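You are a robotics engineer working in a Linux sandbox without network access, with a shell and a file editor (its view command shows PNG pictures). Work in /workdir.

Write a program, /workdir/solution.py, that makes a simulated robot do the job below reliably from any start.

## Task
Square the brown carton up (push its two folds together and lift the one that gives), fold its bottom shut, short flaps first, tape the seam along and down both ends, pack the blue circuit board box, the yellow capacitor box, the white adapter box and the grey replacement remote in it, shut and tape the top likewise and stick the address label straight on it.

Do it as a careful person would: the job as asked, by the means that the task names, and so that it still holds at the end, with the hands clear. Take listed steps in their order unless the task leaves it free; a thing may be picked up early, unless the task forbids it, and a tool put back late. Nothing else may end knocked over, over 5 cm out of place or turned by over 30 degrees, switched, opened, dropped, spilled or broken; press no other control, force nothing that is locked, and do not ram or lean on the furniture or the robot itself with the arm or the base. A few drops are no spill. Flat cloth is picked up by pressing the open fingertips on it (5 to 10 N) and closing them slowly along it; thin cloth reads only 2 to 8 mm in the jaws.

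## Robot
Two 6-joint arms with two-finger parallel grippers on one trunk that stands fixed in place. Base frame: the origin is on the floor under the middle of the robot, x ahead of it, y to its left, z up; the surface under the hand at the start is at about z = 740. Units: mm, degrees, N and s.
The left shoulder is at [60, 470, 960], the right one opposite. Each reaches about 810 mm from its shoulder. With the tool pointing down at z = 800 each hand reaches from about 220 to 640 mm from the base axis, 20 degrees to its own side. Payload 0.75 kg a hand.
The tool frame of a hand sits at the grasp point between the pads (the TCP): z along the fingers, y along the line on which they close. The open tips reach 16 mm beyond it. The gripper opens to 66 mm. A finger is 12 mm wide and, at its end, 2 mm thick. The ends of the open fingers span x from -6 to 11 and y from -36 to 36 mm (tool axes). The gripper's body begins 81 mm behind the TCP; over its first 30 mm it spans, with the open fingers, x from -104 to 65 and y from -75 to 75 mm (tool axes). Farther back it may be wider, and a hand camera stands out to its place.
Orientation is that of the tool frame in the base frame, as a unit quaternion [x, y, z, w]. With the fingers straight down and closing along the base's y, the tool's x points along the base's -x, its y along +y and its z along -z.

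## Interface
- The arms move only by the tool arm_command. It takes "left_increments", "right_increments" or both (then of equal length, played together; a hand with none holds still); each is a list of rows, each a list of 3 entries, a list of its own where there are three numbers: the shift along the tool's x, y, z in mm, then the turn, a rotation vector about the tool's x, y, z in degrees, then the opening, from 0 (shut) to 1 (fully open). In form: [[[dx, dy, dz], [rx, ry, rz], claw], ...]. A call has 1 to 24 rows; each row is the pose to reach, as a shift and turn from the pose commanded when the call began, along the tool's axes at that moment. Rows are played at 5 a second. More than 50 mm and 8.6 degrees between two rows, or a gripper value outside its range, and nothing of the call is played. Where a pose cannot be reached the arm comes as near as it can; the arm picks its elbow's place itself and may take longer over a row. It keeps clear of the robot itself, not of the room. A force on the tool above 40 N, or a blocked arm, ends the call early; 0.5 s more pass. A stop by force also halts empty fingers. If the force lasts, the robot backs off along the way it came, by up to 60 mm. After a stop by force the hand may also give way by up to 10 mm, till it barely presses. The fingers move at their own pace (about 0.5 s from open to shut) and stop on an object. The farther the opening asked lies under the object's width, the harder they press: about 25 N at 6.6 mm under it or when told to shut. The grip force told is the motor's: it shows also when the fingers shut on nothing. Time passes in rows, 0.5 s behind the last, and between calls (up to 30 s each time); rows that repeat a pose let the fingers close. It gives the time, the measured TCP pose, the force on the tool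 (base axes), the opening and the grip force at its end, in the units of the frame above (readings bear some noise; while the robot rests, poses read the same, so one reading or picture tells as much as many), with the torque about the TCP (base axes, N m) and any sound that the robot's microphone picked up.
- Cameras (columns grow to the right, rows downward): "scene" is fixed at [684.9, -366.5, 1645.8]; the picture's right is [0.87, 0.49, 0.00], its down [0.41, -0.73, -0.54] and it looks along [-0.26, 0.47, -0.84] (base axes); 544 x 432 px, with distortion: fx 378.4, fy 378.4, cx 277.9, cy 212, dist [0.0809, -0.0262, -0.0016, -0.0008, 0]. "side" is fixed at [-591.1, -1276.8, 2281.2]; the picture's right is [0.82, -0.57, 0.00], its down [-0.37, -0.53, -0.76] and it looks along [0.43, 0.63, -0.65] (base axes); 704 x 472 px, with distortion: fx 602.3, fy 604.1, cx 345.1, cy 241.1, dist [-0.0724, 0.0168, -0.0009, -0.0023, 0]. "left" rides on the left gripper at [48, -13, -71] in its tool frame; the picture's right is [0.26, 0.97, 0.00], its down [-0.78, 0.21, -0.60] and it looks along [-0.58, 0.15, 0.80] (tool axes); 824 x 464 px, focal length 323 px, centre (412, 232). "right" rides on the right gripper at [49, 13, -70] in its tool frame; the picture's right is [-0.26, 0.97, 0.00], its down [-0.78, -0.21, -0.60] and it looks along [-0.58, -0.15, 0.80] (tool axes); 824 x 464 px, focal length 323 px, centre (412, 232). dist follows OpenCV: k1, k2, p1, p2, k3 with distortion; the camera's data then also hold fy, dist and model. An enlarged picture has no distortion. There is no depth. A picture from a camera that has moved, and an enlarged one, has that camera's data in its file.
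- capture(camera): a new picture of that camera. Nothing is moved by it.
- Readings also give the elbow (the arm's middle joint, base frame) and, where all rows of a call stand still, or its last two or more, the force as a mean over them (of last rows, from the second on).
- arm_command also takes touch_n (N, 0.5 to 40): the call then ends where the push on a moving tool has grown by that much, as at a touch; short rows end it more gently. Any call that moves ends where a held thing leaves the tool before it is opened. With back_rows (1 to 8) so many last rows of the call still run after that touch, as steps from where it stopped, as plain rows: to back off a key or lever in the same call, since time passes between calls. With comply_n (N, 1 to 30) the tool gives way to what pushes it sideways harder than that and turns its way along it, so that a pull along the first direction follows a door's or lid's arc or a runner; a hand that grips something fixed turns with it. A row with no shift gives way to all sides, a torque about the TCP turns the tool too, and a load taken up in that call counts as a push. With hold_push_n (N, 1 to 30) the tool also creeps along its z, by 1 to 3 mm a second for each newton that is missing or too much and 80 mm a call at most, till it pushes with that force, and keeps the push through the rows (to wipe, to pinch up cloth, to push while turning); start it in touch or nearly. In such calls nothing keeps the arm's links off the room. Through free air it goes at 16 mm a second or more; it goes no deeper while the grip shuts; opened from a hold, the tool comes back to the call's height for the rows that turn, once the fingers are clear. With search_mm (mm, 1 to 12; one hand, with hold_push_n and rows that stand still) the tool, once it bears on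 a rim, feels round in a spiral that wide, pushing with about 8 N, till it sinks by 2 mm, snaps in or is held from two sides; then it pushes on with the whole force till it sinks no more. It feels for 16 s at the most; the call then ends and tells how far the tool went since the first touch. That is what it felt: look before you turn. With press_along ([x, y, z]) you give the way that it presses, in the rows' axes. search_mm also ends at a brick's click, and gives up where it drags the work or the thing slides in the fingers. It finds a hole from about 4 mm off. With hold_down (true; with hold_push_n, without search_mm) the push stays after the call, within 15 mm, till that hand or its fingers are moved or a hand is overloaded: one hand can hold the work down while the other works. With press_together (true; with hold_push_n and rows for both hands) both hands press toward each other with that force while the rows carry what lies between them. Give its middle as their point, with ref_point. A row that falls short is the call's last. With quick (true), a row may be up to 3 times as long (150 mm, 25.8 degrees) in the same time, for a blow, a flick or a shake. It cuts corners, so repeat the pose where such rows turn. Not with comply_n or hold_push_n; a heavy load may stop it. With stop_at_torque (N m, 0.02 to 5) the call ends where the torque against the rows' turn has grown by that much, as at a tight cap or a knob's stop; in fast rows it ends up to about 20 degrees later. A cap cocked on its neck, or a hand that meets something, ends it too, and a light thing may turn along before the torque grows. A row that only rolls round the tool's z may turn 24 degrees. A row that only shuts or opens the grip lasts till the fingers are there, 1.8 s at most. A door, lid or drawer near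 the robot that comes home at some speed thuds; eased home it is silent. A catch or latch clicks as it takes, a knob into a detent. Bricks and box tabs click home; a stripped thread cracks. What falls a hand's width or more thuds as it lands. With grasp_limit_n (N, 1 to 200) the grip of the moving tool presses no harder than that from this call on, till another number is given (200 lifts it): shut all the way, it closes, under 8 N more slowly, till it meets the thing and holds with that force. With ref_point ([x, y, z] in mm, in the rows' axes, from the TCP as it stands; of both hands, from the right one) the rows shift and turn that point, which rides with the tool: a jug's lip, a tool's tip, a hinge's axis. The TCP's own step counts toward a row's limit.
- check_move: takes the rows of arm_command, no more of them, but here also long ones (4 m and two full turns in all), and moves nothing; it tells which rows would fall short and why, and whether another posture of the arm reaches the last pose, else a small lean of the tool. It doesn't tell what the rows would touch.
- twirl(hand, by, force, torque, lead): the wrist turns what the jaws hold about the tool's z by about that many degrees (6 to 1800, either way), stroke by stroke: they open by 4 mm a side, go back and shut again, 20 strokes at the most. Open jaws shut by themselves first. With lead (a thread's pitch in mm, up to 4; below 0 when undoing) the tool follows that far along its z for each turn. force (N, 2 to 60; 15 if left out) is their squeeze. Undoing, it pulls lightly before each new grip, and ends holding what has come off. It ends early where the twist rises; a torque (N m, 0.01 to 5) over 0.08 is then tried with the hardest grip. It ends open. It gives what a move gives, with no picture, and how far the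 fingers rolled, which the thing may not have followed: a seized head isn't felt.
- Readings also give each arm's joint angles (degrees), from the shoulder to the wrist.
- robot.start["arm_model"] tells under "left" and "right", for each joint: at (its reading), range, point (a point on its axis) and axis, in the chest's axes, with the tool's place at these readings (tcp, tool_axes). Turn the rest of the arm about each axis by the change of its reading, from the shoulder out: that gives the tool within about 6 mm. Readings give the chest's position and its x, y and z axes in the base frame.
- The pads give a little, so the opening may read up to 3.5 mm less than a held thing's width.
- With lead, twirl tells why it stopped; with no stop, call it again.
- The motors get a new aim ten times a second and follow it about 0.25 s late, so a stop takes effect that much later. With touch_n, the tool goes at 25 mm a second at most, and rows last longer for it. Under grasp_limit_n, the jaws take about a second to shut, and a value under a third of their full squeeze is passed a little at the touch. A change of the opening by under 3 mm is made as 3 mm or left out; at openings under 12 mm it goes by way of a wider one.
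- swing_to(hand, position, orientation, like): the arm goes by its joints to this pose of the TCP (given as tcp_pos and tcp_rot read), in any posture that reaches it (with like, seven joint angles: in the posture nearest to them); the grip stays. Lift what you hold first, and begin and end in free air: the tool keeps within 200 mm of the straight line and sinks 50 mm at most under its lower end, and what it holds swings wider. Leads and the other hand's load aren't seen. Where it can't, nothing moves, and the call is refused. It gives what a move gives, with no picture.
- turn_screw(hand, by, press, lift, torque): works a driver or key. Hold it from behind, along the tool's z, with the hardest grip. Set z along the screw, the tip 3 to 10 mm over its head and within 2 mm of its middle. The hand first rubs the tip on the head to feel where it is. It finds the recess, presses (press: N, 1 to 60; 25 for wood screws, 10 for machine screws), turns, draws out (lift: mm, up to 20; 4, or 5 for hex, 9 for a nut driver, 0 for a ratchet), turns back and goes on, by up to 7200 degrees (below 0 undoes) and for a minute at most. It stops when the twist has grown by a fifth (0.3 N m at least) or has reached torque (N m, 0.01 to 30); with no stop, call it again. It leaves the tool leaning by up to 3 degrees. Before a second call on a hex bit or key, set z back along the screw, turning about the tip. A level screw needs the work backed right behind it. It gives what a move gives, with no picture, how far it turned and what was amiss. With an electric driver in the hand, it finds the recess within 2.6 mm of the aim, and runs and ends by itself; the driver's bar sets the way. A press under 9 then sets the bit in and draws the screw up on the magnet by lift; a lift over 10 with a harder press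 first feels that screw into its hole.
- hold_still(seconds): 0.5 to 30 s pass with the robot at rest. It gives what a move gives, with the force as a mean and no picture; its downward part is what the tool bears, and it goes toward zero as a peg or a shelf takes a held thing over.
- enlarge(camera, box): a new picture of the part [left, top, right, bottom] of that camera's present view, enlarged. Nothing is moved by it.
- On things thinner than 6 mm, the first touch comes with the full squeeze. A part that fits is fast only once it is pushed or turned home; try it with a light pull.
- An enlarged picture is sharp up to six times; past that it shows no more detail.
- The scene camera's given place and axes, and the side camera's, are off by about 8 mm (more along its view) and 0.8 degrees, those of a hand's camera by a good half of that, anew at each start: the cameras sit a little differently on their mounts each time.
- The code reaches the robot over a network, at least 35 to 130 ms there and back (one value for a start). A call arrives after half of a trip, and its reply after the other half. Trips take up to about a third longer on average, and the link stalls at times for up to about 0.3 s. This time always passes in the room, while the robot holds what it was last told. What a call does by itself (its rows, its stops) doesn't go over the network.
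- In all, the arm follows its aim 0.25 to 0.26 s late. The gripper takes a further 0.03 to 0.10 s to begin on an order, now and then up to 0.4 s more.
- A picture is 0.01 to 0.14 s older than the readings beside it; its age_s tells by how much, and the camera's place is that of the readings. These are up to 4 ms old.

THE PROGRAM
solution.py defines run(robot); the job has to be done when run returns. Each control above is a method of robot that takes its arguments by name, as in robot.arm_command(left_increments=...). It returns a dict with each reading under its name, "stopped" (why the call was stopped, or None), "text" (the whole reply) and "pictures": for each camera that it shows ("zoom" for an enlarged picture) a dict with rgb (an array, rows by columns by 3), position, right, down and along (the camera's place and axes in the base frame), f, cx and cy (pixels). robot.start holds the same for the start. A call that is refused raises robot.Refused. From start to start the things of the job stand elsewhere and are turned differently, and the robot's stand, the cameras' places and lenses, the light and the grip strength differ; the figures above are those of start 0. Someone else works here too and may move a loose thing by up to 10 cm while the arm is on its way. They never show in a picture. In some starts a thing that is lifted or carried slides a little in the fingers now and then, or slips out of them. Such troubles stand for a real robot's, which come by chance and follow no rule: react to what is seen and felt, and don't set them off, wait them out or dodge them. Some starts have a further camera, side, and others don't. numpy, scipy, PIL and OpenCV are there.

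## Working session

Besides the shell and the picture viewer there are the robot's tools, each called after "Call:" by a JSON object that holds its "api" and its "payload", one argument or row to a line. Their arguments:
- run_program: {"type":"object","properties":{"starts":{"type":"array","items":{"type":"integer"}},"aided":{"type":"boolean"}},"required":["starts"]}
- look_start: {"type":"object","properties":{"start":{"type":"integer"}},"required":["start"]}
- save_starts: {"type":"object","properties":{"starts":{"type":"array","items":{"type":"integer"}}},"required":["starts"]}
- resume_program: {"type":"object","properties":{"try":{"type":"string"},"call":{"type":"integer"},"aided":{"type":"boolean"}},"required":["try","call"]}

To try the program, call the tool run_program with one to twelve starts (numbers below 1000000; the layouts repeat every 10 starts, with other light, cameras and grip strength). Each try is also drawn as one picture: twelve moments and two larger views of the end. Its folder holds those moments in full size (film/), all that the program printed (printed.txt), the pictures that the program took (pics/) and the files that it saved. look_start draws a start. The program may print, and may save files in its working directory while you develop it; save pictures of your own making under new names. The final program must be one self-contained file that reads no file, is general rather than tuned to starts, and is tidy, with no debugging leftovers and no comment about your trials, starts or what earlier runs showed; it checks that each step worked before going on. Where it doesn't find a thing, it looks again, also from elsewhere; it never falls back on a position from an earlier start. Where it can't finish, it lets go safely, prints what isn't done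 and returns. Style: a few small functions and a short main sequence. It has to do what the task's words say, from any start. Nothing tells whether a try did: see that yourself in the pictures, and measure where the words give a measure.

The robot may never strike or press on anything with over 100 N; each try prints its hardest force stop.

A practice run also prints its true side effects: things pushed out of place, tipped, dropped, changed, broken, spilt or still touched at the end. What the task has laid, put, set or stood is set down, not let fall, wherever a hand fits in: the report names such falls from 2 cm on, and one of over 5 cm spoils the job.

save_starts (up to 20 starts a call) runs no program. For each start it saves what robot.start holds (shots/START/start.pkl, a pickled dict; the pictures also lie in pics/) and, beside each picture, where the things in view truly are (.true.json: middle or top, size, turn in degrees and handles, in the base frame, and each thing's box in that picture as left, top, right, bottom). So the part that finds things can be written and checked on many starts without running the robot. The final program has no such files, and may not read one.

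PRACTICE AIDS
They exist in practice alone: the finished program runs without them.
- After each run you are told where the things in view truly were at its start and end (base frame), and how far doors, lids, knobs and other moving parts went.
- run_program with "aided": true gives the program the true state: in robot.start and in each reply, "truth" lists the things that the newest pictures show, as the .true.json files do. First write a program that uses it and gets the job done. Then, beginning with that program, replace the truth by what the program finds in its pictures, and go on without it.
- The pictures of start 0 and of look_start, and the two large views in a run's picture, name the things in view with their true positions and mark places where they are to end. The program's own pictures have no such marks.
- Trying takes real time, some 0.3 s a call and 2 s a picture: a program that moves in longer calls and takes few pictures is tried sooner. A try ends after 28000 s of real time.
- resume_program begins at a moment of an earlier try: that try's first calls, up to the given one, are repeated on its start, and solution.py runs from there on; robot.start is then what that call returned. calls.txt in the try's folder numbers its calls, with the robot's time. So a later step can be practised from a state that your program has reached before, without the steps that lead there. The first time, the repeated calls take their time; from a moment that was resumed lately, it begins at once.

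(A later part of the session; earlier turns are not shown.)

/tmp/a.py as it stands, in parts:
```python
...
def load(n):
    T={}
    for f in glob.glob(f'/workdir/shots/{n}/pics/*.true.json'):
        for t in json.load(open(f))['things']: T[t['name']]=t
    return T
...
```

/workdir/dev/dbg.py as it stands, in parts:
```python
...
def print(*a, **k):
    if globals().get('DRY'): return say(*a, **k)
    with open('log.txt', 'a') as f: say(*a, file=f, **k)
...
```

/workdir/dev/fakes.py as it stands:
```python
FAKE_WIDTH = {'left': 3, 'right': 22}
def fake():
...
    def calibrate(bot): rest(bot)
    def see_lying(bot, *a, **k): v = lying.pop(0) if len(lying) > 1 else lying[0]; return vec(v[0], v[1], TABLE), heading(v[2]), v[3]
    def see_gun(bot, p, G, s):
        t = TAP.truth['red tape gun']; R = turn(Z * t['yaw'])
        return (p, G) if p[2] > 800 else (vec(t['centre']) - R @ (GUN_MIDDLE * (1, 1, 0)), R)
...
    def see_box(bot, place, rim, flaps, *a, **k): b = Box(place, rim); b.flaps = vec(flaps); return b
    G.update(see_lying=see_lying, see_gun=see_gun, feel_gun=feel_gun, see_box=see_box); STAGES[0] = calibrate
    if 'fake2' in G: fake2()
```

```bash
cd /workdir/dev; cat lg.py sh.py mk2.py dry2.py; ./lg.py 061 2
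```

```text
#!/usr/bin/env python3
"""lg.py RUNPREFIX from_stage [to_stage]: print log parts"""
import sys, glob
lo = int(sys.argv[2]); hi = int(sys.argv[3]) if len(sys.argv) > 3 else 99
for d in sorted(glob.glob(f'/workdir/runs/{sys.argv[1]}*')):
    print('==', d.split('/')[-1]); k = 0
    for l in open(d + '/log.txt'):
        if l.startswith('-- '): k = int(l.split()[1])
        if lo <= k <= hi: print(' '.join(l.split()).replace('[ ', '[').replace('the force on the tool passed its limit', '').replace('(the readings are from after the stop)', '')[:170])
#!/usr/bin/env python3
"""sh.py RUN height k1 k2 ...: montage of the debug pictures k of a run"""
import sys, glob, cv2, numpy as np
d = sorted(glob.glob(f'/workdir/runs/{sys.argv[1]}*'))[0]; h = int(sys.argv[2]); ims = []
for k in sys.argv[3:]:
    for f in glob.glob(f'{d}/{int(k):03d}_*.jpg'):
        im = cv2.imread(f); im = cv2.resize(im, (im.shape[1] * h // im.shape[0], h), interpolation=cv2.INTER_AREA); cv2.putText(im, f.split('/')[-1][:-4], (3, 14), 0, .5, (0, 255, 255), 1); ims.append(im)
rows = [[]]
for im in ims:
    if sum(i.shape[1] for i in rows[-1]) + im.shape[1] > 1650 and rows[-1]: rows.append([])
    rows[-1].append(im)
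rows = [np.hstack(r) for r in rows]; w = max(r.shape[1] for r in rows)
cv2.imwrite('/tmp/m.png', np.vstack([np.pad(r, ((0, 0), (0, w - r.shape[1]), (0, 0))) for r in rows]))
#!/usr/bin/env python3
"""mk2.py exp.py [run_dir_prefix stage]: src/*.py + dbg.py + exp.py -> solution.py"""
import sys, pickle, glob, py_compile, os
os.chdir('/workdir/dev')
src = ''.join(open(f).read() for f in sorted(glob.glob('src/*.py'))) + open('dbg.py').read() + open(sys.argv[1]).read() + open('fakes.py').read()
if len(sys.argv) > 2:
    d = glob.glob(f'/workdir/runs/{sys.argv[2]}*')[0]; M = pickle.load(open(d + '/marks.pkl', 'rb'))
    k, n, state = [m for m in M if len(sys.argv) < 4 or m[0] == int(sys.argv[3])][-1]; print('resume', os.path.basename(d), 'call', n, 'stage', k)
    src = src.replace('RESUME = None', 'RESUME = ' + repr(state))
open('../solution.py', 'w').write(src); py_compile.compile('../solution.py', doraise=True)
#!/usr/bin/env python3
"""dry2.py: check reach etc. of ../solution.py on an ideal fake robot; vision is replaced by exp's FAKE hooks"""
import sys, os, pickle, json, glob, io, contextlib
os.makedirs('/tmp/dry', exist_ok=True); os.chdir('/tmp/dry')
S = {}; exec(open('/workdir/solution.py').read(), S); globals().update({k: v for k, v in S.items() if k[0] != '_'})
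n = sys.argv[1] if len(sys.argv) > 1 else '3'
class Fake:
    Refused = KeyError
    def __init__(s):
        s.start = pickle.load(open(f'/workdir/shots/{n}/start.pkl', 'rb')); T = {}
        for f in glob.glob(f'/workdir/shots/{n}/pics/*.true.json'):
            for t in json.load(open(f))['things']: T[t['name']] = t
        s.start['truth'] = list(T.values()); s.r = dict(s.start); s.k = 0; s.seen = set()
    def out(s, arms=()):
        for a in arms: s.r[a.side + '_joint angles'] = np.insert(a.q, 2, 0); s.r[a.side + '_width'] = S.get('FAKE_WIDTH', {}).get(a.side, 0) if a.claw == 0 else a.claw * 66
        s.r['stopped'] = None; s.r['text'] = ''; s.r['pictures'] = {**s.start['pictures'], 'zoom': s.start['pictures']['scene']}; return dict(s.r)
    def arm_command(s, **kw): s.k += 1; s.r['time_s'] += len(list(kw.values())[0]) * .2 + .6; return s.out(S['BOT'].arm.values())
    def capture(s, **kw): return s.out()
    enlarge = hold_still = swing_to = capture
order = Arm.order; worst = {}
def checked(self, p, R, claw, push, share):
    q = self.joints(p, R); w = p - R[:, 2] * 200 - SHOULDER[self.side]; d = norm(w); m = min((q - LOWEST)[[0, 1, 2, 3, 5]].min(), (HIGHEST - q).min())
    low = min((p + R @ vec(x, y, z))[2] for x, y, z in ((-104, 0, -97), (65, 0, -76), (0, 75, -90), (0, -75, -90)))
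    bad = max(d - 578, (14 - q[4]), 4 - m, np.abs(q - self.q).max() - 30, 735 - low)
    if bad > 0:
        st = [f for f in traceback.extract_stack() if f.filename == '<string>' and f.name not in ('move', 'plan', 'press', 'go', 'both', 'shift', 'travel', '<listcomp>', 'run', 'order')]; key = (self.side, *[f'{f.name}:{f.lineno}' for f in st[-2:]])
        if bad > worst.get(key, (0,))[0]: worst[key] = (bad, f'p={p.round()} reach {d:.0f} low {low:.0f} q={q.round()}')
    return order(self, p, R, claw, push, share)
Arm.order = checked; S['DRY'] = True
if 'fake' in S: S['fake']()
buf = io.StringIO()
with contextlib.redirect_stdout(buf): f = Fake(); S['run'](f)
for k, v in worst.items(): print(*k, v[1])
L = buf.getvalue(); i = max(L.find('TROUBLE'), L.find('Traceback'), L.find('File "')); print(L[i:][:900] if i >= 0 else '', 'dry done', f.k, 'calls', round(f.r['time_s']), 's')
== 061_start2
-- 2 open_carton
6 219s lying [511.8 225.7 741.4 68.7 2.2] q0.98 3 | w2
7 237s lying [443.6 124.4 740.7 71.8 2.5] q0.97 3 | c[437 129 742]y-108t0 w2
8 258s push l:e[-1 1 1]F[0 17 14]w52 r:e[0 2 0]F[-8 -18 6]w53 w2
9 263s lift l:e[0 0 2]F[-4 12 12]w52 r:e[5 3 11]F[-4 -10 1]w53 c[442 135 742]y-108t0 w44
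10 268s up l:e[1 -1 3]F[-6 10 11]w53 r:e[3 6 14]F[-4 -9 4]w53 c[442 133 745]y-109t2 w89
11 283s lying [448.8 130.2 740.2 71.5 29.6] q0.97 3 | c[442 133 742]y-108t0 w28
-- 3 square_carton
12 283s lying [449.1 129.8 740.2 71.4 29.7] q0.97 3 | c[442 133 742]y-108t0 w28
STOP 313.9 stopped in row 14 (right hand):  at 40 N ; the command
13 316s 90 l:e[4 -3 7]F[-1 6 0]w53 r:e[-5 4 5]F[-5 -8 6]w66 c[431 32 748]y-92t3 w95
14 322s 135 l:e[3 -2 9]F[1 -1 -5]w53 r:e[-3 -1 2]F[-6 -8 13]w65 c[428 35 742]y-91t0 w135
15 400s lying [435.5 49.9 741.2 89.3 91.1] q0.97 3 | c[430 49 742]y-90t0 w93
-- 4 stand_up
16 400s lying [435.8 49.5 741.1 89. 91.4] q0.97 3 | c[430 49 742]y-90t0 w93
17 418s pinch l:e[1 -2 1]F[-4 2 7]w3 c[431 49 742]y-90t0 bb3 w91
18 427s hang l:e[-1 1 -11]F[8 -8 0]w2 c[367 -130 989]y-24t116 w91
19 431s level l:e[0 1 -3]F[-5 9 -1]w2 c[368 -125 872]y-24t91 w91
-- 5 s_ends
20 442s box [402.9 -50.3 -22.3 91.8 4.7 2.4 -0.4 1.4] q0.96 3 | c[367 -121 866]y-22t90 w89
21 464s ends l:e[-1 0 -2]F[10 -11 4]w0 r:e[3 -4 -1]F[-11 -6 2]w0 c[370 -124 866]y-19t90 lb143 rb151 w93
-- 6 s_sides
22 572s box [400.4 -51.3 -19.6 90.2 88.2 98.4 -1.5 0. ] q0.96 3 | c[368 -123 866]y-19t90 lb86 rb93 w88
23 592s both l:e[0 1 -1]F[0 1 14]w0 r:e[-2 0 -4]F[3 2 14]w0 c[367 -123 866]y-19t90 fb90 bb90 w89 lb91 rb92
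-- 7 s_tape
24 635s box [400.3 -51.3 -20.1 90.7 90.7 90. 55.3 55.3] q0.96 3 | c[367 -122 866]y-19t90 fb53 bb53 w88 lb88 rb92
25 650s straddle l:e[1 4 -5]F[-1 -6 28]w45 c[366 -124 866]y-19t90 lb91 w88 bb90 fb90 rb92
26 660s gun [17.5 -169.1 888.2 20.8] q0.91 2 | red ta[10 -170 862]y21.0t0
27 677s held [-194.5 33.1 -1. -0.1 3.5 0. ] q0.94 2 | red ta[322 -367 1045]y-115.0t54
28 682s held [-197.8 33.5 2.9 1.5 5.5 -0.6] q0.94 2 | red ta[542 -101 1059]y3.0t96
29 686s near l:e[1 5 -6]F[-1 0 23]w45 r:e[1 -1 -1]F[-10 -6 -8]w22 c[367 -124 866]y-19t90 lb91 w88 red ta[544 -108 1009]y-7.0t92 bb90 fb90 rb92
30 688s press l:e[1 5 -5]F[-3 3 25]w45 r:e[-2 4 -9]F[16 3 -2]w22 c[366 -124 867]y-19t90 lb91 w88 red ta[527 -99 1002]y-14.0t92 bb90 fb90 rb92
31 699s along l:e[-13 0 -6]F[-10 2 26]w46 r:e[20 -12 -28]F[17 2 -1]w26 c[356 -128 869]y-19t89 lb91 w88 red ta[442 -80 1066]y-28.0t74 bb90 fb90 rb92 bt-5
32 699s held [-201.2 34. 0.8 -7.8 2.7 11.6] q0.95 2 | red ta[442 -80 1066]y-28.0t73
TXT 707.4 heard: snap
33 720s edge l:e[1 2 0]F[1 -1 20]w0 r:e[-3 3 -3]F[3 -8 6]w25 c[360 -99 866]y-29t90 bb90 rb92 w92 red ta[209 13 1055]y-20.0t89 fb90 lb91
34 720s held [-200.8 33.7 -1. -7.1 2. 10.8] q0.88 2 | red ta[209 13 1055]y-20.0t89
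35 729s down l:e[2 2 1]F[2 -1 19]w0 r:e[14 -1 -4]F[-3 1 -1]w22 c[360 -99 866]y-29t90 bb90 rb92 w92 red ta[197 23 968]y-16.0t97 fb53 lb91
36 734s again l:e[1 3 1]F[0 0 19]w0 c[360 -99 866]y-29t90 bb90 rb92 w92 red ta[171 32 972]y-14.0t98 fb53 lb91
37 744s cut l:e[4 4 1]F[2 -1 18]w0 r:e[-6 6 2]F[-6 2 -5]w22 c[365 -101 866]y-27t90 bb90 rb92 w92 red ta[266 1 1011]y105.0t95 fb83 lb90 bt3
-- 8 s_park
38 760s held [-203.2 32.4 -1.6 -2.2 6.5 -2.7] q0.95 2 | red ta[16 -166 964]y18.0t7
39 767s laid l:e[2 0 6]F[3 -4 -2]w0 c[361 -103 866]y-28t90 bb53 red ta[11 -173 862]y20.0t0 rb92 fb53 w92 lb89
40 771s gun [18.1 -172.6 887.8 20. ] q0.94 2 | red ta[11 -173 862]y20.0t0
-- 9 s_flip
41 788s box [401.1 -35.1 -28.6 94.1 97.5 85.2 55.5 55.5] q0.97 3 | c[361 -103 866]y-28t90 bb53 w92 lb89 fb53
42 826s over l:e[2 1 -8]F[18 4 -5]w66 r:e[4 -1 -3]F[0 -8 -6]w66 c[366 -124 912]y156t94 w91 fb52 bb52 lb88 rb90
-- 10 s_splay2
43 843s box [435. 7.3 -23.4 89.1 -6.6 -2.4 -16.5 -12.4] q0.87 3 | c[397 -61 873]y156t126 w90 fb52 bb54 rb89 lb87
44 878s box [400. -50.2 -18.2 88.7 -7.6 -2. -13. -11.2] q0.87 3 | c[366 -123 876]y155t128 w90 bb52 lb87 fb52
45 912s box [396.5 -44.5 -17.6 89.2 -8.9 -0.4 -11.6 -12.2] q0.87 3 | c[362 -119 875]y154t127 w89 bb53 lb88 fb52
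46 946s box [401.8 -50.6 -17.9 88.8 -6.2 -2.5 -13.4 -12.8] q0.86 3 | c[368 -124 876]y155t128 w89 bb52 lb88 fb52
TROUBLE at stage 10 978.8 the carton cannot be carried to its place
== 061_start5
-- 2 open_carton
6 222s lying [493.3 216. 735.3 94. 2.1] q0.98 3 | w2
7 239s lying [446.3 123.6 740.6 96.6 2.2] q0.96 3 | c[444 126 742]y-84t0 w2
8 259s push l:e[-2 1 2]F[-16 20 21]w52 r:e[0 1 3]F[-5 -19 7]w53 w2
9 264s lift l:e[-2 1 3]F[-8 15 20]w53 r:e[4 -1 10]F[-1 -11 1]w53 c[443 133 742]y-84t0 w42
10 269s up l:e[1 0 4]F[-5 15 18]w54 r:e[-1 7 17]F[-8 -11 4]w52 c[445 132 746]y-85t2 w90
11 283s lying [448.6 130.2 739.6 96. 29.5] q0.96 3 | c[445 132 742]y-84t0 w28
-- 3 square_carton
12 283s lying [448.6 130.2 739.7 95.8 29.5] q0.96 3 | c[445 132 742]y-84t0 w28
13 312s 90 l:e[2 -3 3]F[0 10 8]w53 r:e[2 1 6]F[-2 -12 20]w66 c[438 28 745]y-90t2 w94
14 318s 135 l:e[2 -1 -3]F[2 -1 -4]w53 r:e[3 -5 6]F[-10 -15 21]w65 c[445 29 742]y-90t0 w135
15 397s lying [448.9 35.2 740.9 88.5 89.9] q0.96 3 | c[445 33 742]y-91t0 w92
-- 4 stand_up
16 397s lying [448.9 35.5 740.9 88.7 89.8] q0.96 3 | c[445 33 742]y-91t0 w92
17 415s pinch l:e[2 -2 3]F[-3 3 7]w3 c[445 33 742]y-91t0 bb3 w91
18 424s hang l:e[-2 1 -12]F[7 -8 -1]w3 c[365 -130 988]y-25t115 w91
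19 428s level l:e[-1 3 -5]F[-4 8 -1]w3 c[369 -123 868]y-24t90 w91
-- 5 s_ends
20 439s box [402.3 -52.1 -23.6 90.3 2.7 -0.8 1.8 0.4] q0.95 3 | c[367 -122 866]y-24t90 w89
21 461s ends l:e[0 0 2]F[9 -11 4]w0 r:e[4 -3 -1]F[-10 -5 2]w0 c[373 -126 866]y-20t90 lb142 w92
-- 6 s_sides
22 570s box [402.3 -54. -20.5 89. 93.7 89.2 0.4 -1.4] q0.96 3 | c[370 -126 866]y-20t90 lb92 w87 rb95
23 589s both l:e[0 0 0]F[0 -1 13]w0 r:e[-4 2 0]F[-3 -2 14]w0 c[370 -125 866]y-20t90 fb90 bb90 w88 lb91 rb93
-- 7 s_tape
24 632s box [402.1 -54.6 -21. 89.5 94. 90.9 55.2 53.5] q0.95 3 | c[370 -126 866]y-20t90 fb53 bb53 w88 lb89 rb93
25 646s straddle l:e[-1 3 -3]F[-3 0 24]w46 c[369 -127 866]y-20t90 lb90 w88 fb90 bb90 rb93
26 657s gun [20.4 -167.8 894.1 21. ] q0.94 2 | red ta[17 -167 862]y20.0t0
27 675s held [-190.9 32.7 -4.7 0.6 2. 0.1] q0.83 2 | red ta[325 -371 1044]y-115.0t53
28 680s held [-189.3 32. -9. 1.2 9.6 0. ] q0.74 2 | red ta[547 -116 1061]y-5.0t94
29 684s near l:e[-1 4 -4]F[-2 2 23]w46 r:e[0 0 0]F[-11 -8 -9]w22 c[370 -128 866]y-20t90 lb90 w88 red ta[545 -116 1008]y-46.0t84 fb90 bb90 rb93
30 686s press l:e[-1 4 -4]F[-4 3 23]w46 r:e[-4 5 -6]F[18 4 0]w23 c[370 -128 866]y-20t90 lb90 w88 red ta[528 -106 1003]y-42.0t85 fb90 bb90
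31 696s along l:e[-1 4 -4]F[-2 1 22]w46 r:e[2 -2 -9]F[7 8 8]w24 c[370 -128 866]y-20t90 lb91 w88 red ta[421 -70 1075]y-33.0t82 fb90 bb90 rb93
32 696s held [-191.5 33.7 -5.1 -0.3 1.5 7. ] q0.89 2 | red ta[420 -69 1075]y-33.0t82
TXT 705.4 heard: snap
33 719s edge l:e[0 1 2]F[0 -1 19]w0 r:e[-9 3 -6]F[2 -8 -1]w25 c[370 -127 866]y-20t90 bb90 w88 rb93 red ta[210 12 1050]y-28.0t81 fb90 lb90
34 719s held [-191.1 33.8 -5.5 -5.5 -4.1 11.2] q0.86 2 | red ta[209 13 1050]y-28.0t81
35 728s down l:e[-1 1 1]F[1 0 19]w0 r:e[14 0 5]F[-1 1 0]w23 c[370 -127 866]y-20t90 bb90 w88 rb93 red ta[206 22 969]y-19.0t96 fb53 lb90
36 734s again l:e[-1 1 2]F[-1 1 19]w0 r:e[-6 5 6]F[0 1 -1]w23 c[370 -127 866]y-20t90 bb90 w88 rb93 red ta[175 33 972]y-16.0t98 fb53 lb90
37 744s cut l:e[0 1 1]F[3 -4 14]w0 r:e[-11 8 5]F[-7 5 -6]w24 c[386 -134 866]y-18t90 bb90 w92 red ta[266 0 1007]y118.0t95 rb93 fb71 lb90
-- 8 s_park
38 759s held [-197.5 32.3 -7. -1. 2.5 -2.7] q0.96 2 | red ta[10 -164 973]y19.0t2
39 766s laid l:e[0 -2 6]F[4 -4 -2]w0 c[385 -135 866]y-18t90 bb53 red ta[18 -172 861]y18.0t1 rb93 fb53 w92 lb89
40 771s gun [21.4 -172.1 894.3 18.3] q0.94 2 | red ta[18 -171 862]y18.0t0
-- 9 s_flip
41 787s box [409.1 -60.9 -18.4 93. 97.1 95.7 55.5 53.9] q0.95 3 | c[385 -135 866]y-18t90 bb53 w92 lb89 fb53
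42 826s over l:e[4 3 -8]F[17 6 -4]w66 r:e[3 0 -1]F[1 -9 -5]w66 c[370 -124 907]y155t93 w92 fb52 bb52 rb90 lb89
-- 10 s_splay2
43 844s box [372.3 -128.5 -24.6 91.1 -0.1 -3.3 4.3 -8.4] q0.79 3 | c[350 -165 783]y155t55 w90 fb58 bb52 rb90 lb87
44 879s box [376.3 -120.1 -24.7 91.7 1.4 -5.3 3.8 -7.8] q0.80 3 | c[353 -155 783]y154t55 w89 bb52 rb90 lb88 fb55
45 914s box [405.9 -78.2 -36.7 90.5 2.8 -6. 8.8 -10.7] q0.81 3 | c[375 -110 782]y142t52 w89 bb53 rb89 lb88 fb52
TROUBLE at stage 10 919.5 the left hand cannot reach [504. 53. 844.]
== 061_start6
-- 2 open_carton
6 215s lying [521.2 226.7 740.3 84.9 2.2] q0.97 3 | c[522 225 742]y-96t0 w2
7 232s lying [452. 134.5 740.2 89.1 2.1] q0.97 3 | c[452 134 742]y-91t0 w2
8 252s push l:e[2 3 0]F[-6 14 9]w53 r:e[-1 5 1]F[-8 -15 3]w53 w2
9 257s lift l:e[3 1 0]F[-5 9 8]w53 r:e[2 0 5]F[-1 -9 -1]w53 c[452 143 742]y-91t0 w41
10 262s up l:e[2 0 2]F[1 7 8]w53 r:e[-2 6 14]F[-8 -10 5]w53 c[451 140 745]y-91t2 w88
11 276s lying [451.6 140.9 740. 90. 29.8] q0.97 3 | c[451 139 742]y-90t0 w29
-- 3 square_carton
12 276s lying [451.9 140.8 739.6 89.8 29.9] q0.96 3 | c[451 139 742]y-90t0 w29
STOP 304.0 stopped in row 14 (right hand):  at 40 N ; the command
13 306s 90 l:e[7 7 0]F[2 13 -3]w53 r:e[11 -10 17]F[-8 -24 14]w67 c[443 37 755]y-89t5 w75
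TXT 307.9 heard: thud
14 311s 135 l:e[1 -5 10]F[2 0 -4]w53 r:e[-6 -5 -11]F[-8 -9 2]w66 c[426 140 742]y-90t0 w21
15 390s lying [425.1 141. 739.8 90.6 19.9] q0.97 3 | c[426 140 742]y-90t0 w19
STOP 417.1 stopped in row 14 (right hand):  at 40 N ; the command
16 419s 90 l:e[14 8 10]F[2 20 7]w53 r:e[11 -15 13]F[-9 -29 12]w66 c[447 40 754]y-89t6 w68
17 425s 135 l:e[2 -6 14]F[2 0 -5]w53 r:e[-5 -6 -9]F[-8 -8 1]w66 c[432 187 742]y-91t0 w38
18 503s lying [430.4 198.7 739.8 90.9 28.3] q0.98 3 | c[433 194 742]y-90t0 w28
19 531s 90 l:e[-2 -4 0]F[0 9 7]w53 r:e[-3 0 3]F[-2 -10 20]w66 c[435 25 745]y-91t2 w93
20 537s 135 l:e[-2 -4 -3]F[3 -1 -4]w53 r:e[0 -7 3]F[-11 -14 22]w65 c[443 23 742]y-91t0 w135
21 616s lying [444.2 32.3 740.1 88.5 90.7] q0.96 3 | c[443 27 742]y-91t0 w92
-- 4 stand_up
22 616s lying [443.9 32.2 740.1 88.5 91. ] q0.96 3 | c[443 27 742]y-91t0 w92
23 634s pinch l:e[3 -3 4]F[-2 3 4]w3 c[441 28 743]y-91t1 w92
24 642s hang l:e[-5 -11 11]F[6 -8 -1]w3 c[357 -142 1025]y-26t117 w90
25 646s level l:e[-10 -14 12]F[-4 8 -4]w3 c[356 -140 885]y-26t88 w90
-- 5 s_ends
26 657s box [393.8 -63.9 -24. 90.8 1.6 7.7 0.9 1.8] q0.96 3 | c[362 -139 866]y-24t90 w90
27 679s ends l:e[1 2 -3]F[10 -11 2]w0 r:e[2 -3 -1]F[-10 -4 2]w0 c[366 -140 866]y-19t90 lb143 rb151 w92
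-- 6 s_sides
28 788s box [392.2 -65.9 -19.6 89. 88.4 87.9 -1. 2.2] q0.96 3 | c[365 -141 866]y-20t90 lb87 rb93 w88
29 808s both l:e[2 2 -2]F[2 -2 16]w0 r:e[0 0 -3]F[2 1 15]w0 c[364 -143 866]y-20t90 fb90 bb90 w88 rb93 lb90
-- 7 s_tape
30 851s box [391.8 -67.4 -19.6 89.1 89.8 87.6 56.7 56.3] q0.96 3 | c[364 -143 866]y-20t90 fb53 bb53 w88 rb93 lb88
31 866s straddle l:e[2 6 -7]F[-4 -1 22]w45 c[364 -144 866]y-20t90 lb90 w88 bb90 fb90 rb93
32 876s gun [18.4 -172. 890.7 20.8] q0.91 2 | red ta[17 -174 862]y20.0t0
33 894s held [-192.3 32.6 -1.4 0.8 5.2 -0.3] q0.90 2 | red ta[322 -370 1048]y-115.0t56
34 899s held [-192.2 32.5 -1.1 1.5 5.8 0. ] q0.80 2 | red ta[535 -131 1075]y-3.0t94
35 902s near l:e[3 6 -7]F[-2 0 21]w45 r:e[1 0 0]F[-11 -8 -8]w22 c[364 -144 866]y-20t90 lb90 w88 red ta[540 -126 1012]y-11.0t92 bb90 fb90 rb93
36 904s press l:e[2 5 -7]F[-5 3 22]w45 r:e[-2 7 -8]F[18 4 -1]w23 c[364 -144 866]y-20t90 lb91 w88 red ta[524 -117 1004]y-18.0t91 bb90 fb90 rb93
37 915s along l:e[3 6 -7]F[-3 0 20]w46 r:e[1 2 -12]F[6 6 7]w24 c[364 -144 866]y-20t90 lb95 w88 red ta[414 -81 1075]y-25.0t83 bb90 fb90 rb93
38 915s held [-194. 33.5 -0.1 -3.3 2.2 8.5] q0.90 2 | red ta[414 -81 1075]y-25.0t83
TXT 923.5 heard: snap
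39 936s edge l:e[6 6 -1]F[1 -2 14]w0 r:e[-12 5 -16]F[2 -10 -6]w23 c[365 -142 866]y-20t90 bb90 w88 red ta[188 -8 1024]y-24.0t93 rb93 fb53 lb91
40 936s held [-195. 31. -4.7 2.8 -0.7 -7.3] q0.91 2 | red ta[188 -7 1024]y-24.0t93
41 946s down l:e[6 6 0]F[1 -1 14]w0 r:e[3 4 1]F[-6 4 0]w24 c[378 -148 866]y-18t90 bb90 w92 red ta[186 6 981]y-21.0t90 rb93 fb53 lb90
42 952s again l:e[6 6 0]F[1 -1 14]w0 c[378 -148 866]y-18t90 bb90 w92 red ta[167 12 986]y-21.0t93 rb93 fb53 lb90
43 961s cut l:e[7 5 0]F[2 -3 13]w0 r:e[-7 9 3]F[-6 6 -7]w25 c[397 -160 866]y-10t90 bb87 w92 red ta[270 -27 1017]y-42.0t87 rb93 fb70 lb90 bt6
TXT 967.0 heard: snap
-- 8 s_park
44 977s held [-196.8 34.1 -6. 3.8 5.2 -2.7] q0.99 2 | red ta[12 -165 970]y18.0t4
45 983s laid l:e[3 1 13]F[4 -3 -2]w0 c[395 -165 866]y-10t90 bb53 red ta[19 -174 862]y18.0t0 rb93 fb53 w92 lb89
46 988s gun [19.9 -172.5 890.4 18.9] q0.94 2 | red ta[19 -174 862]y18.0t0
-- 9 s_flip
47 1005s box [405.8 -86.6 -10. 91.8 88.1 97.1 55.7 76.7] q0.97 3 | c[395 -165 866]y-10t90 w92 bb53 lb89 fb53 rb93
48 1043s over l:e[4 0 -11]F[18 6 -6]w66 r:e[3 1 1]F[1 -10 -5]w66 c[370 -127 913]y155t93 w92 bb52 fb52 lb89 rb90
-- 10 s_splay2
49 1060s box [438.4 10.1 -23.7 89.6 -0.3 2. -7.9 -11.7] q0.87 3 | c[403 -67 871]y155t125 w90 bb55 fb52 lb87 rb90
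50 1095s box [416.2 -54. -26. 90.5 -1.5 2.5 -7.5 -7.9] q0.88 3 | c[381 -129 876]y153t128 w89 bb52 rb90 lb88 fb52
51 1124s splay l:e[-5 -6 6]F[0 0 4]w0 r:e[-1 1 7]F[1 1 3]w0 c[393 -107 889]y153t138 fb52 w89 lb88 rb90 bb52
52 1148s box [415.8 -55.1 -25.6 90.2 -1.3 3.4 -10. -22.3] q0.88 3 | c[381 -130 875]y153t127 fb52 w89 lb88 rb90
53 1169s splay l:e[-7 -2 -2]F[4 -7 1]w0 r:e[-2 -4 6]F[-8 -5 1]w0 c[380 -74 882]y-163t126 w90 rb90 lb87 bb56 fb52
-- 11 s_slide
54 1186s box [370.1 17.3 20.4 90.4 -1.8 -15.9 -23. -22.7] q0.85 3 | c[402 -55 871]y-152t125 w90 rb90 fb52 lb87
55 1224s box [455.3 56.9 -17.2 90.6 -0.9 -0.5 -3.7 -26. ] q0.88 3 | c[430 -25 875]y163t127 w87 bb53 lb89 fb52 rb90
56 1259s box [399.4 75. -18.2 90.4 -1.7 0.5 -4.5 -27.9] q0.90 3 | c[375 -5 876]y161t128 w87 bb52 lb89 fb53 rb89
== 061_start7
-- 2 open_carton
6 215s lying [452.2 245.8 741.4 97.1 2.3] q0.99 3 | w2
7 232s lying [444. 126.3 740.9 100. 2.3] q0.97 3 | c[443 128 742]y-80t0 w2
8 251s push l:e[-1 0 2]F[-15 20 17]w52 r:e[2 2 1]F[-2 -15 7]w53 w2
9 256s lift l:e[1 -1 2]F[-6 13 18]w52 r:e[3 -2 7]F[0 -11 0]w53 w41
10 261s up l:e[4 -2 3]F[0 8 12]w53 r:e[-1 5 15]F[-8 -11 4]w53 c[445 134 745]y-81t2 w90
11 275s lying [448.7 133.1 740.4 99.5 29.2] q0.97 3 | c[446 135 742]y-80t0 w28
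-- 3 square_carton
12 275s lying [448.8 132.2 740.2 99.5 29.3] q0.97 3 | c[446 135 742]y-80t0 w28
STOP 302.1 stopped in row 14 (right hand):  at 40 N ; the command
13 304s 90 l:e[7 9 2]F[-2 17 2]w53 r:e[13 -15 16]F[-8 -27 16]w66 c[449 43 755]y-88t5 w72
14 310s 135 l:e[3 1 6]F[0 0 -5]w53 r:e[-5 -3 -10]F[-5 -6 2]w66 w21
15 388s lying [418.7 220.6 740.1 95.2 19.1] q0.98 3 | w19
STOP 416.3 stopped in row 14 (right hand):  at 41 N ; the command
16 418s 90 l:e[9 7 2]F[2 12 -3]w53 r:e[10 -11 15]F[-8 -26 15]w66 c[438 41 754]y-89t4 w75
TXT 420.4 heard: thud
17 424s 135 l:e[2 -2 10]F[1 0 -4]w53 r:e[-6 -6 -13]F[-8 -8 2]w66 w20
18 503s lying [424.8 166.6 740.2 90.5 18.7] q0.97 3 | w18
STOP 530.0 stopped in row 14 (right hand):  at 40 N ; the command
19 532s 90 l:e[8 10 2]F[1 16 0]w53 r:e[18 -19 17]F[-6 -32 17]w66 c[446 44 759]y-88t6 w66
STOP 537.5 stopped in row 15 (right hand):  at 40 N ; the command
TXT 538.7 heard: thud
20 539s 135 r:e[-2 -4 1]F[-1 -1 -4]w66 w20
21 617s lying [443. 220.6 740. 90.7 20.1] q0.98 3 | c[444 220 742]y-90t0 w20
STOP 644.5 stopped in row 14 (right hand):  at 43 N ; the command
22 646s 90 l:e[12 12 2]F[2 19 1]w53 r:e[22 -24 18]F[-9 -35 17]w66 c[454 48 765]y-88t10 w54
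STOP 646.8 stopped in row 1 (right hand):  at 40 N ; the commande
TXT 648.8 heard: thud
23 653s 135 l:e[2 0 8]F[1 -2 -4]w53 r:e[-5 -6 -13]F[-9 -9 2]w66 w27
24 732s lying [435.7 230.7 740. 90.5 15.9] q0.99 3 | w16
STOP 753.9 stopped in row 3 (left hand):  at 40 N ; the commanded
STOP 761.4 stopped in row 14 (right hand):  at 40 N ; the command
25 763s 90 l:e[20 4 23]F[2 21 11]w53 r:e[17 -20 18]F[-5 -30 16]w66 c[457 47 762]y-89t11 w57
26 769s 135 l:e[2 -7 15]F[1 -1 -3]w53 r:e[-4 -6 -10]F[-8 -9 2]w66 w36
TROUBLE at stage 3 847.1 the carton does not stay square
```

```bash
cd /workdir/dev; ./sh.py 061_start5 400 29 30 31 33 35 37; grep -n "rip" /workdir/runs/061_start5/*.txt | head; ls /workdir/runs/061_start5 | head -100 | tr '\n' ' '; head -5 /workdir/runs/061_start5/calls.txt
```

```text
001_gun.jpg 001_gun.pkl 002_gun.jpg 002_gun.pkl 003_held.jpg 003_held.pkl 004_laid.jpg 005_gun.jpg 005_gun.pkl 006_lying.jpg 006_lying.pkl 007_lying.jpg 007_lying.pkl 008_push.jpg 009_lift.jpg 010_up.jpg 011_lying.jpg 011_lying.pkl 012_lying.jpg 012_lying.pkl 013_90.jpg 014_135.jpg 015_lying.jpg 015_lying.pkl 016_lying.jpg 016_lying.pkl 017_pinch.jpg 018_hang.jpg 019_level.jpg 020_box.jpg 020_box.pkl 021_ends.jpg 022_box.jpg 022_box.pkl 023_both.jpg 024_box.jpg 024_box.pkl 025_straddle.jpg 026_gun.jpg 026_gun.pkl 027_held.jpg 027_held.pkl 028_held.jpg 028_held.pkl 029_near.jpg 030_press.jpg 031_along.jpg 032_held.jpg 032_held.pkl 033_edge.jpg 034_held.jpg 034_held.pkl 035_down.jpg 036_again.jpg 037_cut.jpg 038_held.jpg 038_held.pkl 039_laid.jpg 040_gun.jpg 040_gun.pkl 041_box.jpg 041_box.pkl 042_over.jpg 043_box.jpg 043_box.pkl 044_box.jpg 044_box.pkl 045_box.jpg 045_box.pkl calls.txt film film.png log.txt marks.pkl pics printed.txt solution.py 1 4.6 s arm_command
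2 5.4 s arm_command
3 10.9 s arm_command
4 15.5 s arm_command
5 16.4 s arm_command
```

View /tmp/m.png

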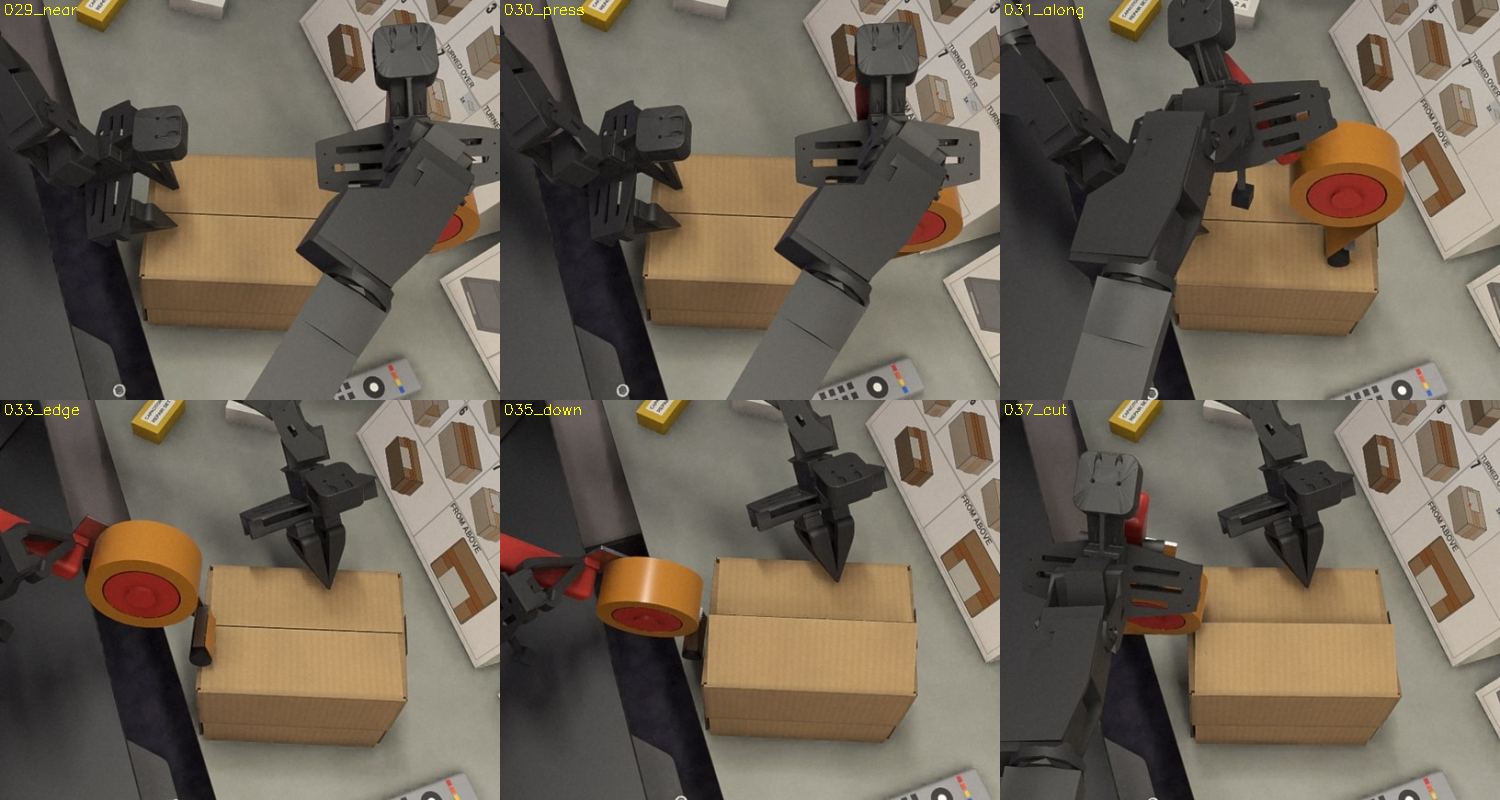

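```bash
cd /workdir/dev; grep -n "def tape" -A48 steps.py; grep -n "def gat" -A12 steps.py; grep -n "def regrip" -A12 steps.py
```

```text
235:def tape(b, c, u, top, show):
236-    n = np.cross(u, Z); az = azim(n); P = lambda s, z: c + u * s + Z * (top + z); g = lambda s, z, be, F=None: gat(b, P(s, z), GG(az, be), F)
237-    regrip(b, GG(az, 5)); b.go('right', gat(b, P(-145, 40) - n * 80, GG(az, 10))); b.go('right', g(-150, -30, 10), step=20); regrip(b, GG(az, 10)); Rg, pg = b.mem['grip']; b.R.point = -Rg.T @ pg
238-    b.go('right', g(-140, -60, 10), step=10); show('near', GG(az, 10))
239-    b.go('right', g(-124, -60, 10, u * 10), W(), W(), step=3); show('press', GG(az, 10))
240-    b.go('right', g(-124, -25, 13, u * 10), g(-124, -2, 25, u * 10), step=4, turn=2); show('top', GG(az, 25))
241-    b.go('right', g(-121, 7, 25, u * 6 - Z * 6), g(-112, 12, 28, -Z * 10), g(-42, 12, 28, -Z * 15), step=4); show('along', GG(az, 28), 1); regrip(b, GG(az, 28))
242-    b.go('left', W(b.L.p + Z * 30), W(b.L.p + Z * 70 + n * 120))
243-    b.go('right', g(25, 12, 35, -Z * 15 + u * 3), step=5); show('mid', GG(az, 35))
244-    Q = P(-30, 3) + n * 48; d = hz(270)
245-    b.go('left', poke(Q + Z * 30 + n * 30, d, 45), poke(Q + Z * 15, d, 45)); b.go('left', poke(Q, d, 45, 0, -Z * 15), step=5); b.br('hold', 'left')
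246-    b.go('right', g(105, 12, 55, -Z * 10 + u * 3), step=5, turn=2); show('edge', GG(az, 55)); regrip(b, GG(az, 55))
247-    b.go('right', g(118, 14, 62, -Z * 3 + u * 3), g(132, 10, 62, u * 3), g(132, -6, 62), step=4); show('past', GG(az, 62))
248-    b.go('right', g(124, -6, 62, -u * 10), step=3); b.go('right', g(124, -58, 62, -u * 10), step=4); show('down', GG(az, 62))
249-    b.go('right', g(124, -8, 62, -u * 10), step=4); b.go('right', g(135, -8, 62), g(135, -52, 62), step=4); show('down', GG(az, 62))
250-    for be in (40, 30, 24, 18, 12): b.go('right', g(135, -56, be, -u * 3), step=4, turn=3); show(f'b{be}', GG(az, be))
251-    b.go('right', g(145, -50, 12), step=4); b.go('right', gat(b, P(200, -10) - n * 170, GG(az, 35)))
252-def lhand(P, d, pitch, claw=None, F=None):
253-    z = d * np.cos(np.radians(pitch)) - Z * np.sin(np.radians(pitch)); return W(P - z * 16, frame(z, x=np.cross(Z, d)), claw, F)
177:def gat(b, O, G, F=None): Rg, pg = b.mem['grip']; return W(O + G @ pg, G @ Rg, None, F)
178-def shower(b, c, u, n):
179-    def show(tag, P, G, cam='scene', r=45):
180-        if type(b.r).__name__ == 'Fake': return
181-        O, Gt = gun_pose(b, G); print(tag, 'roller', A((O - c) @ u, (O - c) @ n, O[2]), 'rot', A(u, n, Z) @ rv(Gt @ G.T), 'F', A(u, n, Z) @ A(b.last['right_force'])); b.st(tag, save=False)
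182-        if P is not None: b.zoom(tag, P, r, cam)
183-    return show
184-def put_gun(b):
185-    G0 = GG(65, 35); regrip(b, G0); b.R.point = np.zeros(3); p0, R0 = b.R.p, b.R.R
186-    Rh = rot(Z, -115) @ rot(Y, 54) @ GRIP_R; p1 = A(330, -330, 1080); G = rot(Z, 21); p2 = (PARK + G @ GRIP_P) + Z * 120
187-    b.go('right', W(p1, Rh), *[W(p2 + (p1 - p2) * k + Z * 60 * np.sin(k * np.pi), rot(Z, 21 - 136 * k) @ rot(Y, 54 * min(1, 2 * k)) @ GRIP_R) for k in np.linspace(1, 0, 11)[1:]])
188-    regrip(b, G); b.go('right', gat(b, PARK + Z * 40, G)); b.R.load = Z * 0; b.go('right', gat(b, PARK - Z * 2, G, -Z * 3), step=6); gun(b, 'down')
189-    b.go('right', W(claw=0.8)); b.go('right', W(b.R.p + Z * 100), step=20); gun(b, 'parked')
174:def regrip(b, G0):
175-    if type(b.r).__name__ == 'Fake': b.mem.setdefault('grip', (rot(Y, -9) @ GRIP_R, GRIP_P)); return
176-    O, G = gun_pose(b, G0); p, R = b.pose('right'); b.mem['grip'] = (G.T @ R, G.T @ (p - O)); print('grip', rv(G.T @ R @ GRIP_R.T), G.T @ (p - O))
177-def gat(b, O, G, F=None): Rg, pg = b.mem['grip']; return W(O + G @ pg, G @ Rg, None, F)
178-def shower(b, c, u, n):
179-    def show(tag, P, G, cam='scene', r=45):
180-        if type(b.r).__name__ == 'Fake': return
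181-        O, Gt = gun_pose(b, G); print(tag, 'roller', A((O - c) @ u, (O - c) @ n, O[2]), 'rot', A(u, n, Z) @ rv(Gt @ G.T), 'F', A(u, n, Z) @ A(b.last['right_force'])); b.st(tag, save=False)
182-        if P is not None: b.zoom(tag, P, r, cam)
183-    return show
184-def put_gun(b):
185-    G0 = GG(65, 35); regrip(b, G0); b.R.point = np.zeros(3); p0, R0 = b.R.p, b.R.R
186-    Rh = rot(Z, -115) @ rot(Y, 54) @ GRIP_R; p1 = A(330, -330, 1080); G = rot(Z, 21); p2 = (PARK + G @ GRIP_P) + Z * 120
```

```bash
cd /workdir/dev; ./sh.py 061_start5 430 28 32 34; cp /tmp/m.png /tmp/m1.png
```

```text
(no output)
```

View /tmp/m1.png

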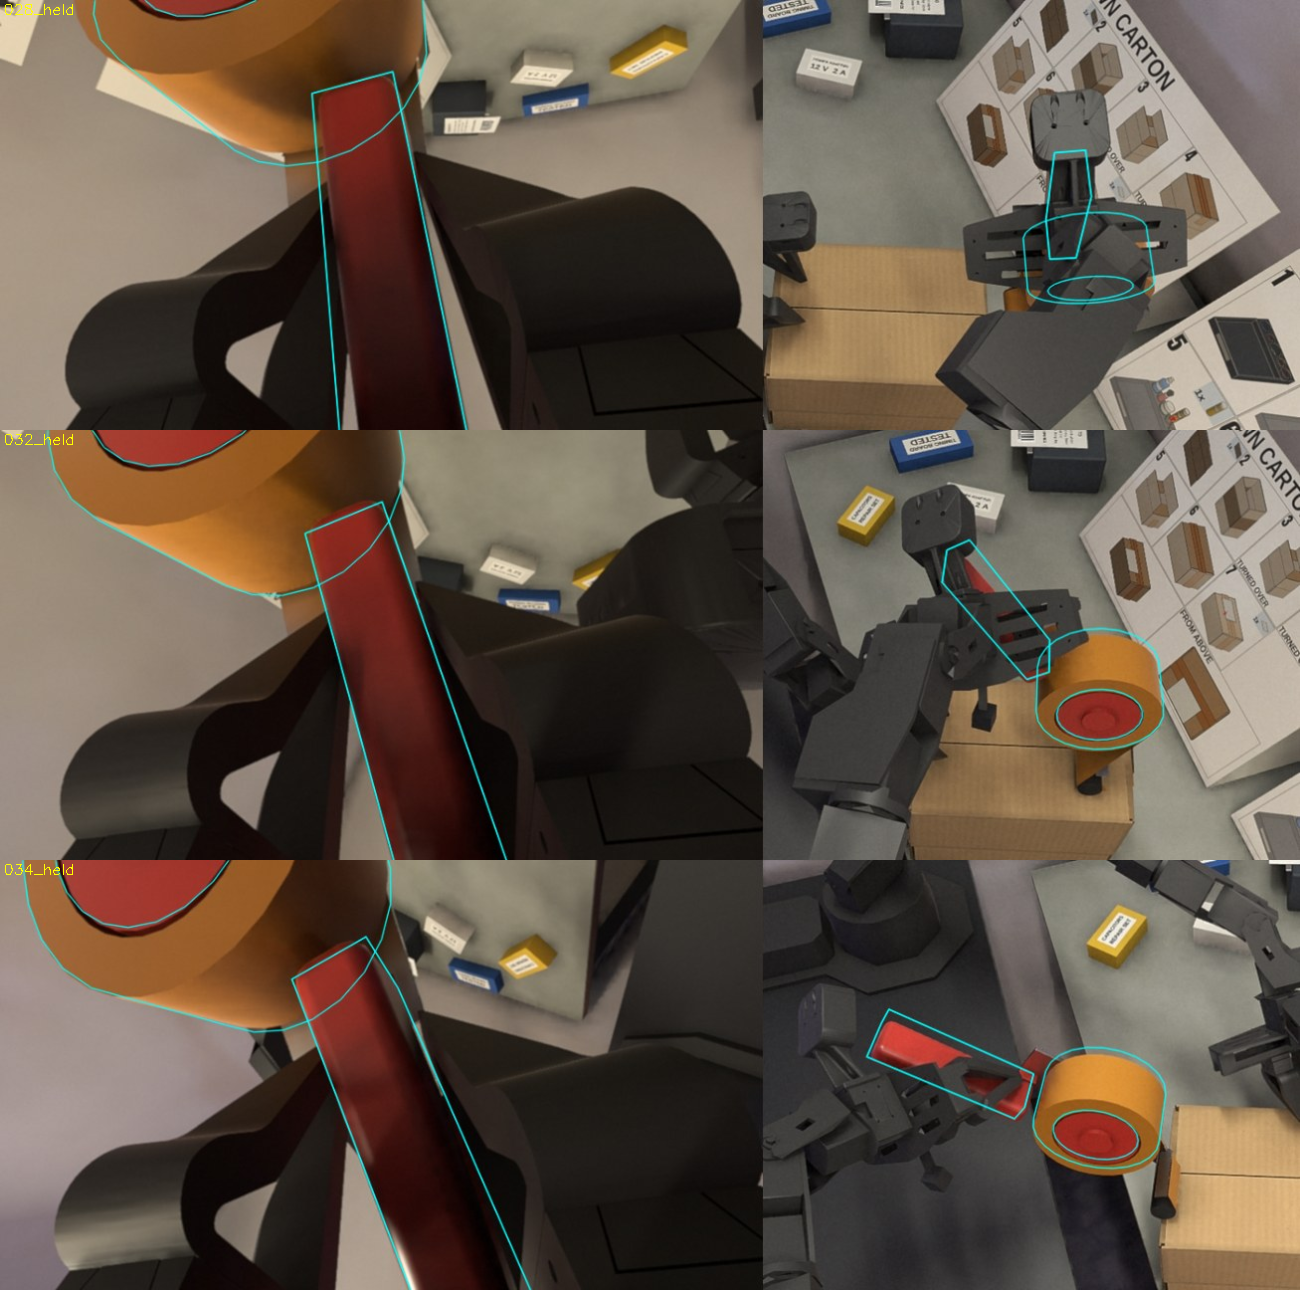

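```bash
cd /workdir/dev; grep -n "def gun_pose" -A14 steps.py; python3 - <<'E'
import pickle
d=pickle.load(open('/workdir/runs/061_start5/032_held.pkl','rb'))
for k,v in d[3].items():
    if 'gun' in k or k=='brown carton': print(v)
E
cat fakes.py; grep -n "near\|press\|top\|along\|mid\|edge\|past\|down\|grip" /workdir/runs/051*/printed.txt | cut -c1-200 | head -60
```

```text
166:def gun_pose(b, G0):
167-    from scipy.optimize import least_squares
168-    t = gun_true(b); c = A(t['centre']); h = A(t['handles'][0]) - c
169-    def res(v):
170-        G = mat(v) @ G0; x = G[:, 0]; e = hz(t['yaw'])
171-        return [*(G @ A(-93.6, -17.5, 0) - h), 2 * (np.degrees(np.arccos(G[2, 2])) - t['tilt']), (x[0] * e[1] - x[1] * e[0]) * 200, 0.3 * (v @ G0[:, 0])]
172-    G = mat(least_squares(res, np.zeros(3)).x) @ G0
173-    return c - G @ A(-141.5, 50.5, 0), G
174-def regrip(b, G0):
175-    if type(b.r).__name__ == 'Fake': b.mem.setdefault('grip', (rot(Y, -9) @ GRIP_R, GRIP_P)); return
176-    O, G = gun_pose(b, G0); p, R = b.pose('right'); b.mem['grip'] = (G.T @ R, G.T @ (p - O)); print('grip', rv(G.T @ R @ GRIP_R.T), G.T @ (p - O))
177-def gat(b, O, G, F=None): Rg, pg = b.mem['grip']; return W(O + G @ pg, G @ Rg, None, F)
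178-def shower(b, c, u, n):
179-    def show(tag, P, G, cam='scene', r=45):
180-        if type(b.r).__name__ == 'Fake': return
{'name': 'red tape gun', 'centre': [420.0, -69.0, 1075.0], 'size': [307.0, 125.0, 58.0], 'yaw': -33.0, 'tilt': 82, 'foot_top_z': [911.0, 1239.0], 'handles': [[360.0, -36.0, 1140.0]]}
{'name': 'brown carton', 'centre': [370.0, -128.0, 866.0], 'size': [220.0, 101.0, 4.0], 'yaw': -20.0, 'tilt': 90, 'foot_top_z': [816.0, 917.0]}
FAKE_WIDTH = {'left': 3, 'right': 22}
def fake():
    G = globals(); lying = [(452, 243, 97, 2), (440, 130, 75, 2), (440, 130, 75, 33), (440, 130, 108, 33), (440, 35, 90, 90)]
    def calibrate(bot): rest(bot)
    def see_lying(bot, *a, **k): v = lying.pop(0) if len(lying) > 1 else lying[0]; return vec(v[0], v[1], TABLE), heading(v[2]), v[3]
    def see_gun(bot, p, G, s):
        t = TAP.truth['red tape gun']; R = turn(Z * t['yaw'])
        return (p, G) if p[2] > 800 else (vec(t['centre']) - R @ (GUN_MIDDLE * (1, 1, 0)), R)
    def feel_gun(bot): bot.grip = GRIP[0], turn(Y * -17) @ GRIP[1]; bot.arm['right'].lever = -GRIP[0] @ bot.grip[1]
    def see_box(bot, place, rim, flaps, *a, **k): b = Box(place, rim); b.flaps = vec(flaps); return b
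    G.update(see_lying=see_lying, see_gun=see_gun, feel_gun=feel_gun, see_box=see_box); STAGES[0] = calibrate
    if 'fake2' in G: fake2()
3:grip [ 2.2 -9.5  2.4] [-207.8   38.7   -3.5]
4:grip [-2.  -9.3  2.3] [-202.8   32.8   -7.8]
5:near [-137.2   -0.1  -52.8] rot [ 0.1  0.6 -0.6] F [-10.  16.  -0.] [396.0, -113.0, 792.0] 159.0
7:press [-125.5    4.2  -56.3] rot [-0.  -3.4 -0.1] F [-16.  16.  -1.] [396.0, -113.0, 792.0] 159.0
9:top [-98.4   9.    9.4] rot [-1.   0.3 -2.2] F [-7. 13.  3.] [395.0, -113.0, 792.0] 159.0
12:along [-36.5 -10.4   8.2] rot [ 1.1  0.6 -2.8] F [-3. 11.  8.] [395.0, -113.0, 792.0] 159.0
13:grip [-3.4 -7.8  2.3] [-206.2   36.9   -7.8]
15:mid [42.3 -9.7  8.8] rot [ 0.9  2.1 -0.8] F [-1.  7.  7.] [395.0, -113.0, 792.0] 159.0
18:edge [137.7 -21.4 -21.2] rot [ 2.8  8.  -2.4] F [-5. -9. -5.] [395.0, -113.0, 792.0] 159.0
19:grip [ 0.1 -4.8  5.7] [-213.8   41.5  -10.6]
20:past [140.2  -1.5   0.2] rot [0.  1.6 0. ] F [ 2.  2. -1.] [395.0, -113.0, 792.0] 159.0
22:down [113.5  -6.2   0.9] rot [ 1.2 -8.3 -2.6] F [19.  4. 13.] [403.0, -116.0, 792.0] 159.0
23:down [142.1  -5.5 -49.2] rot [-0.1  2.4 -1.1] F [ 1. -0. -1.] [403.0, -116.0, 792.0] 159.0
```

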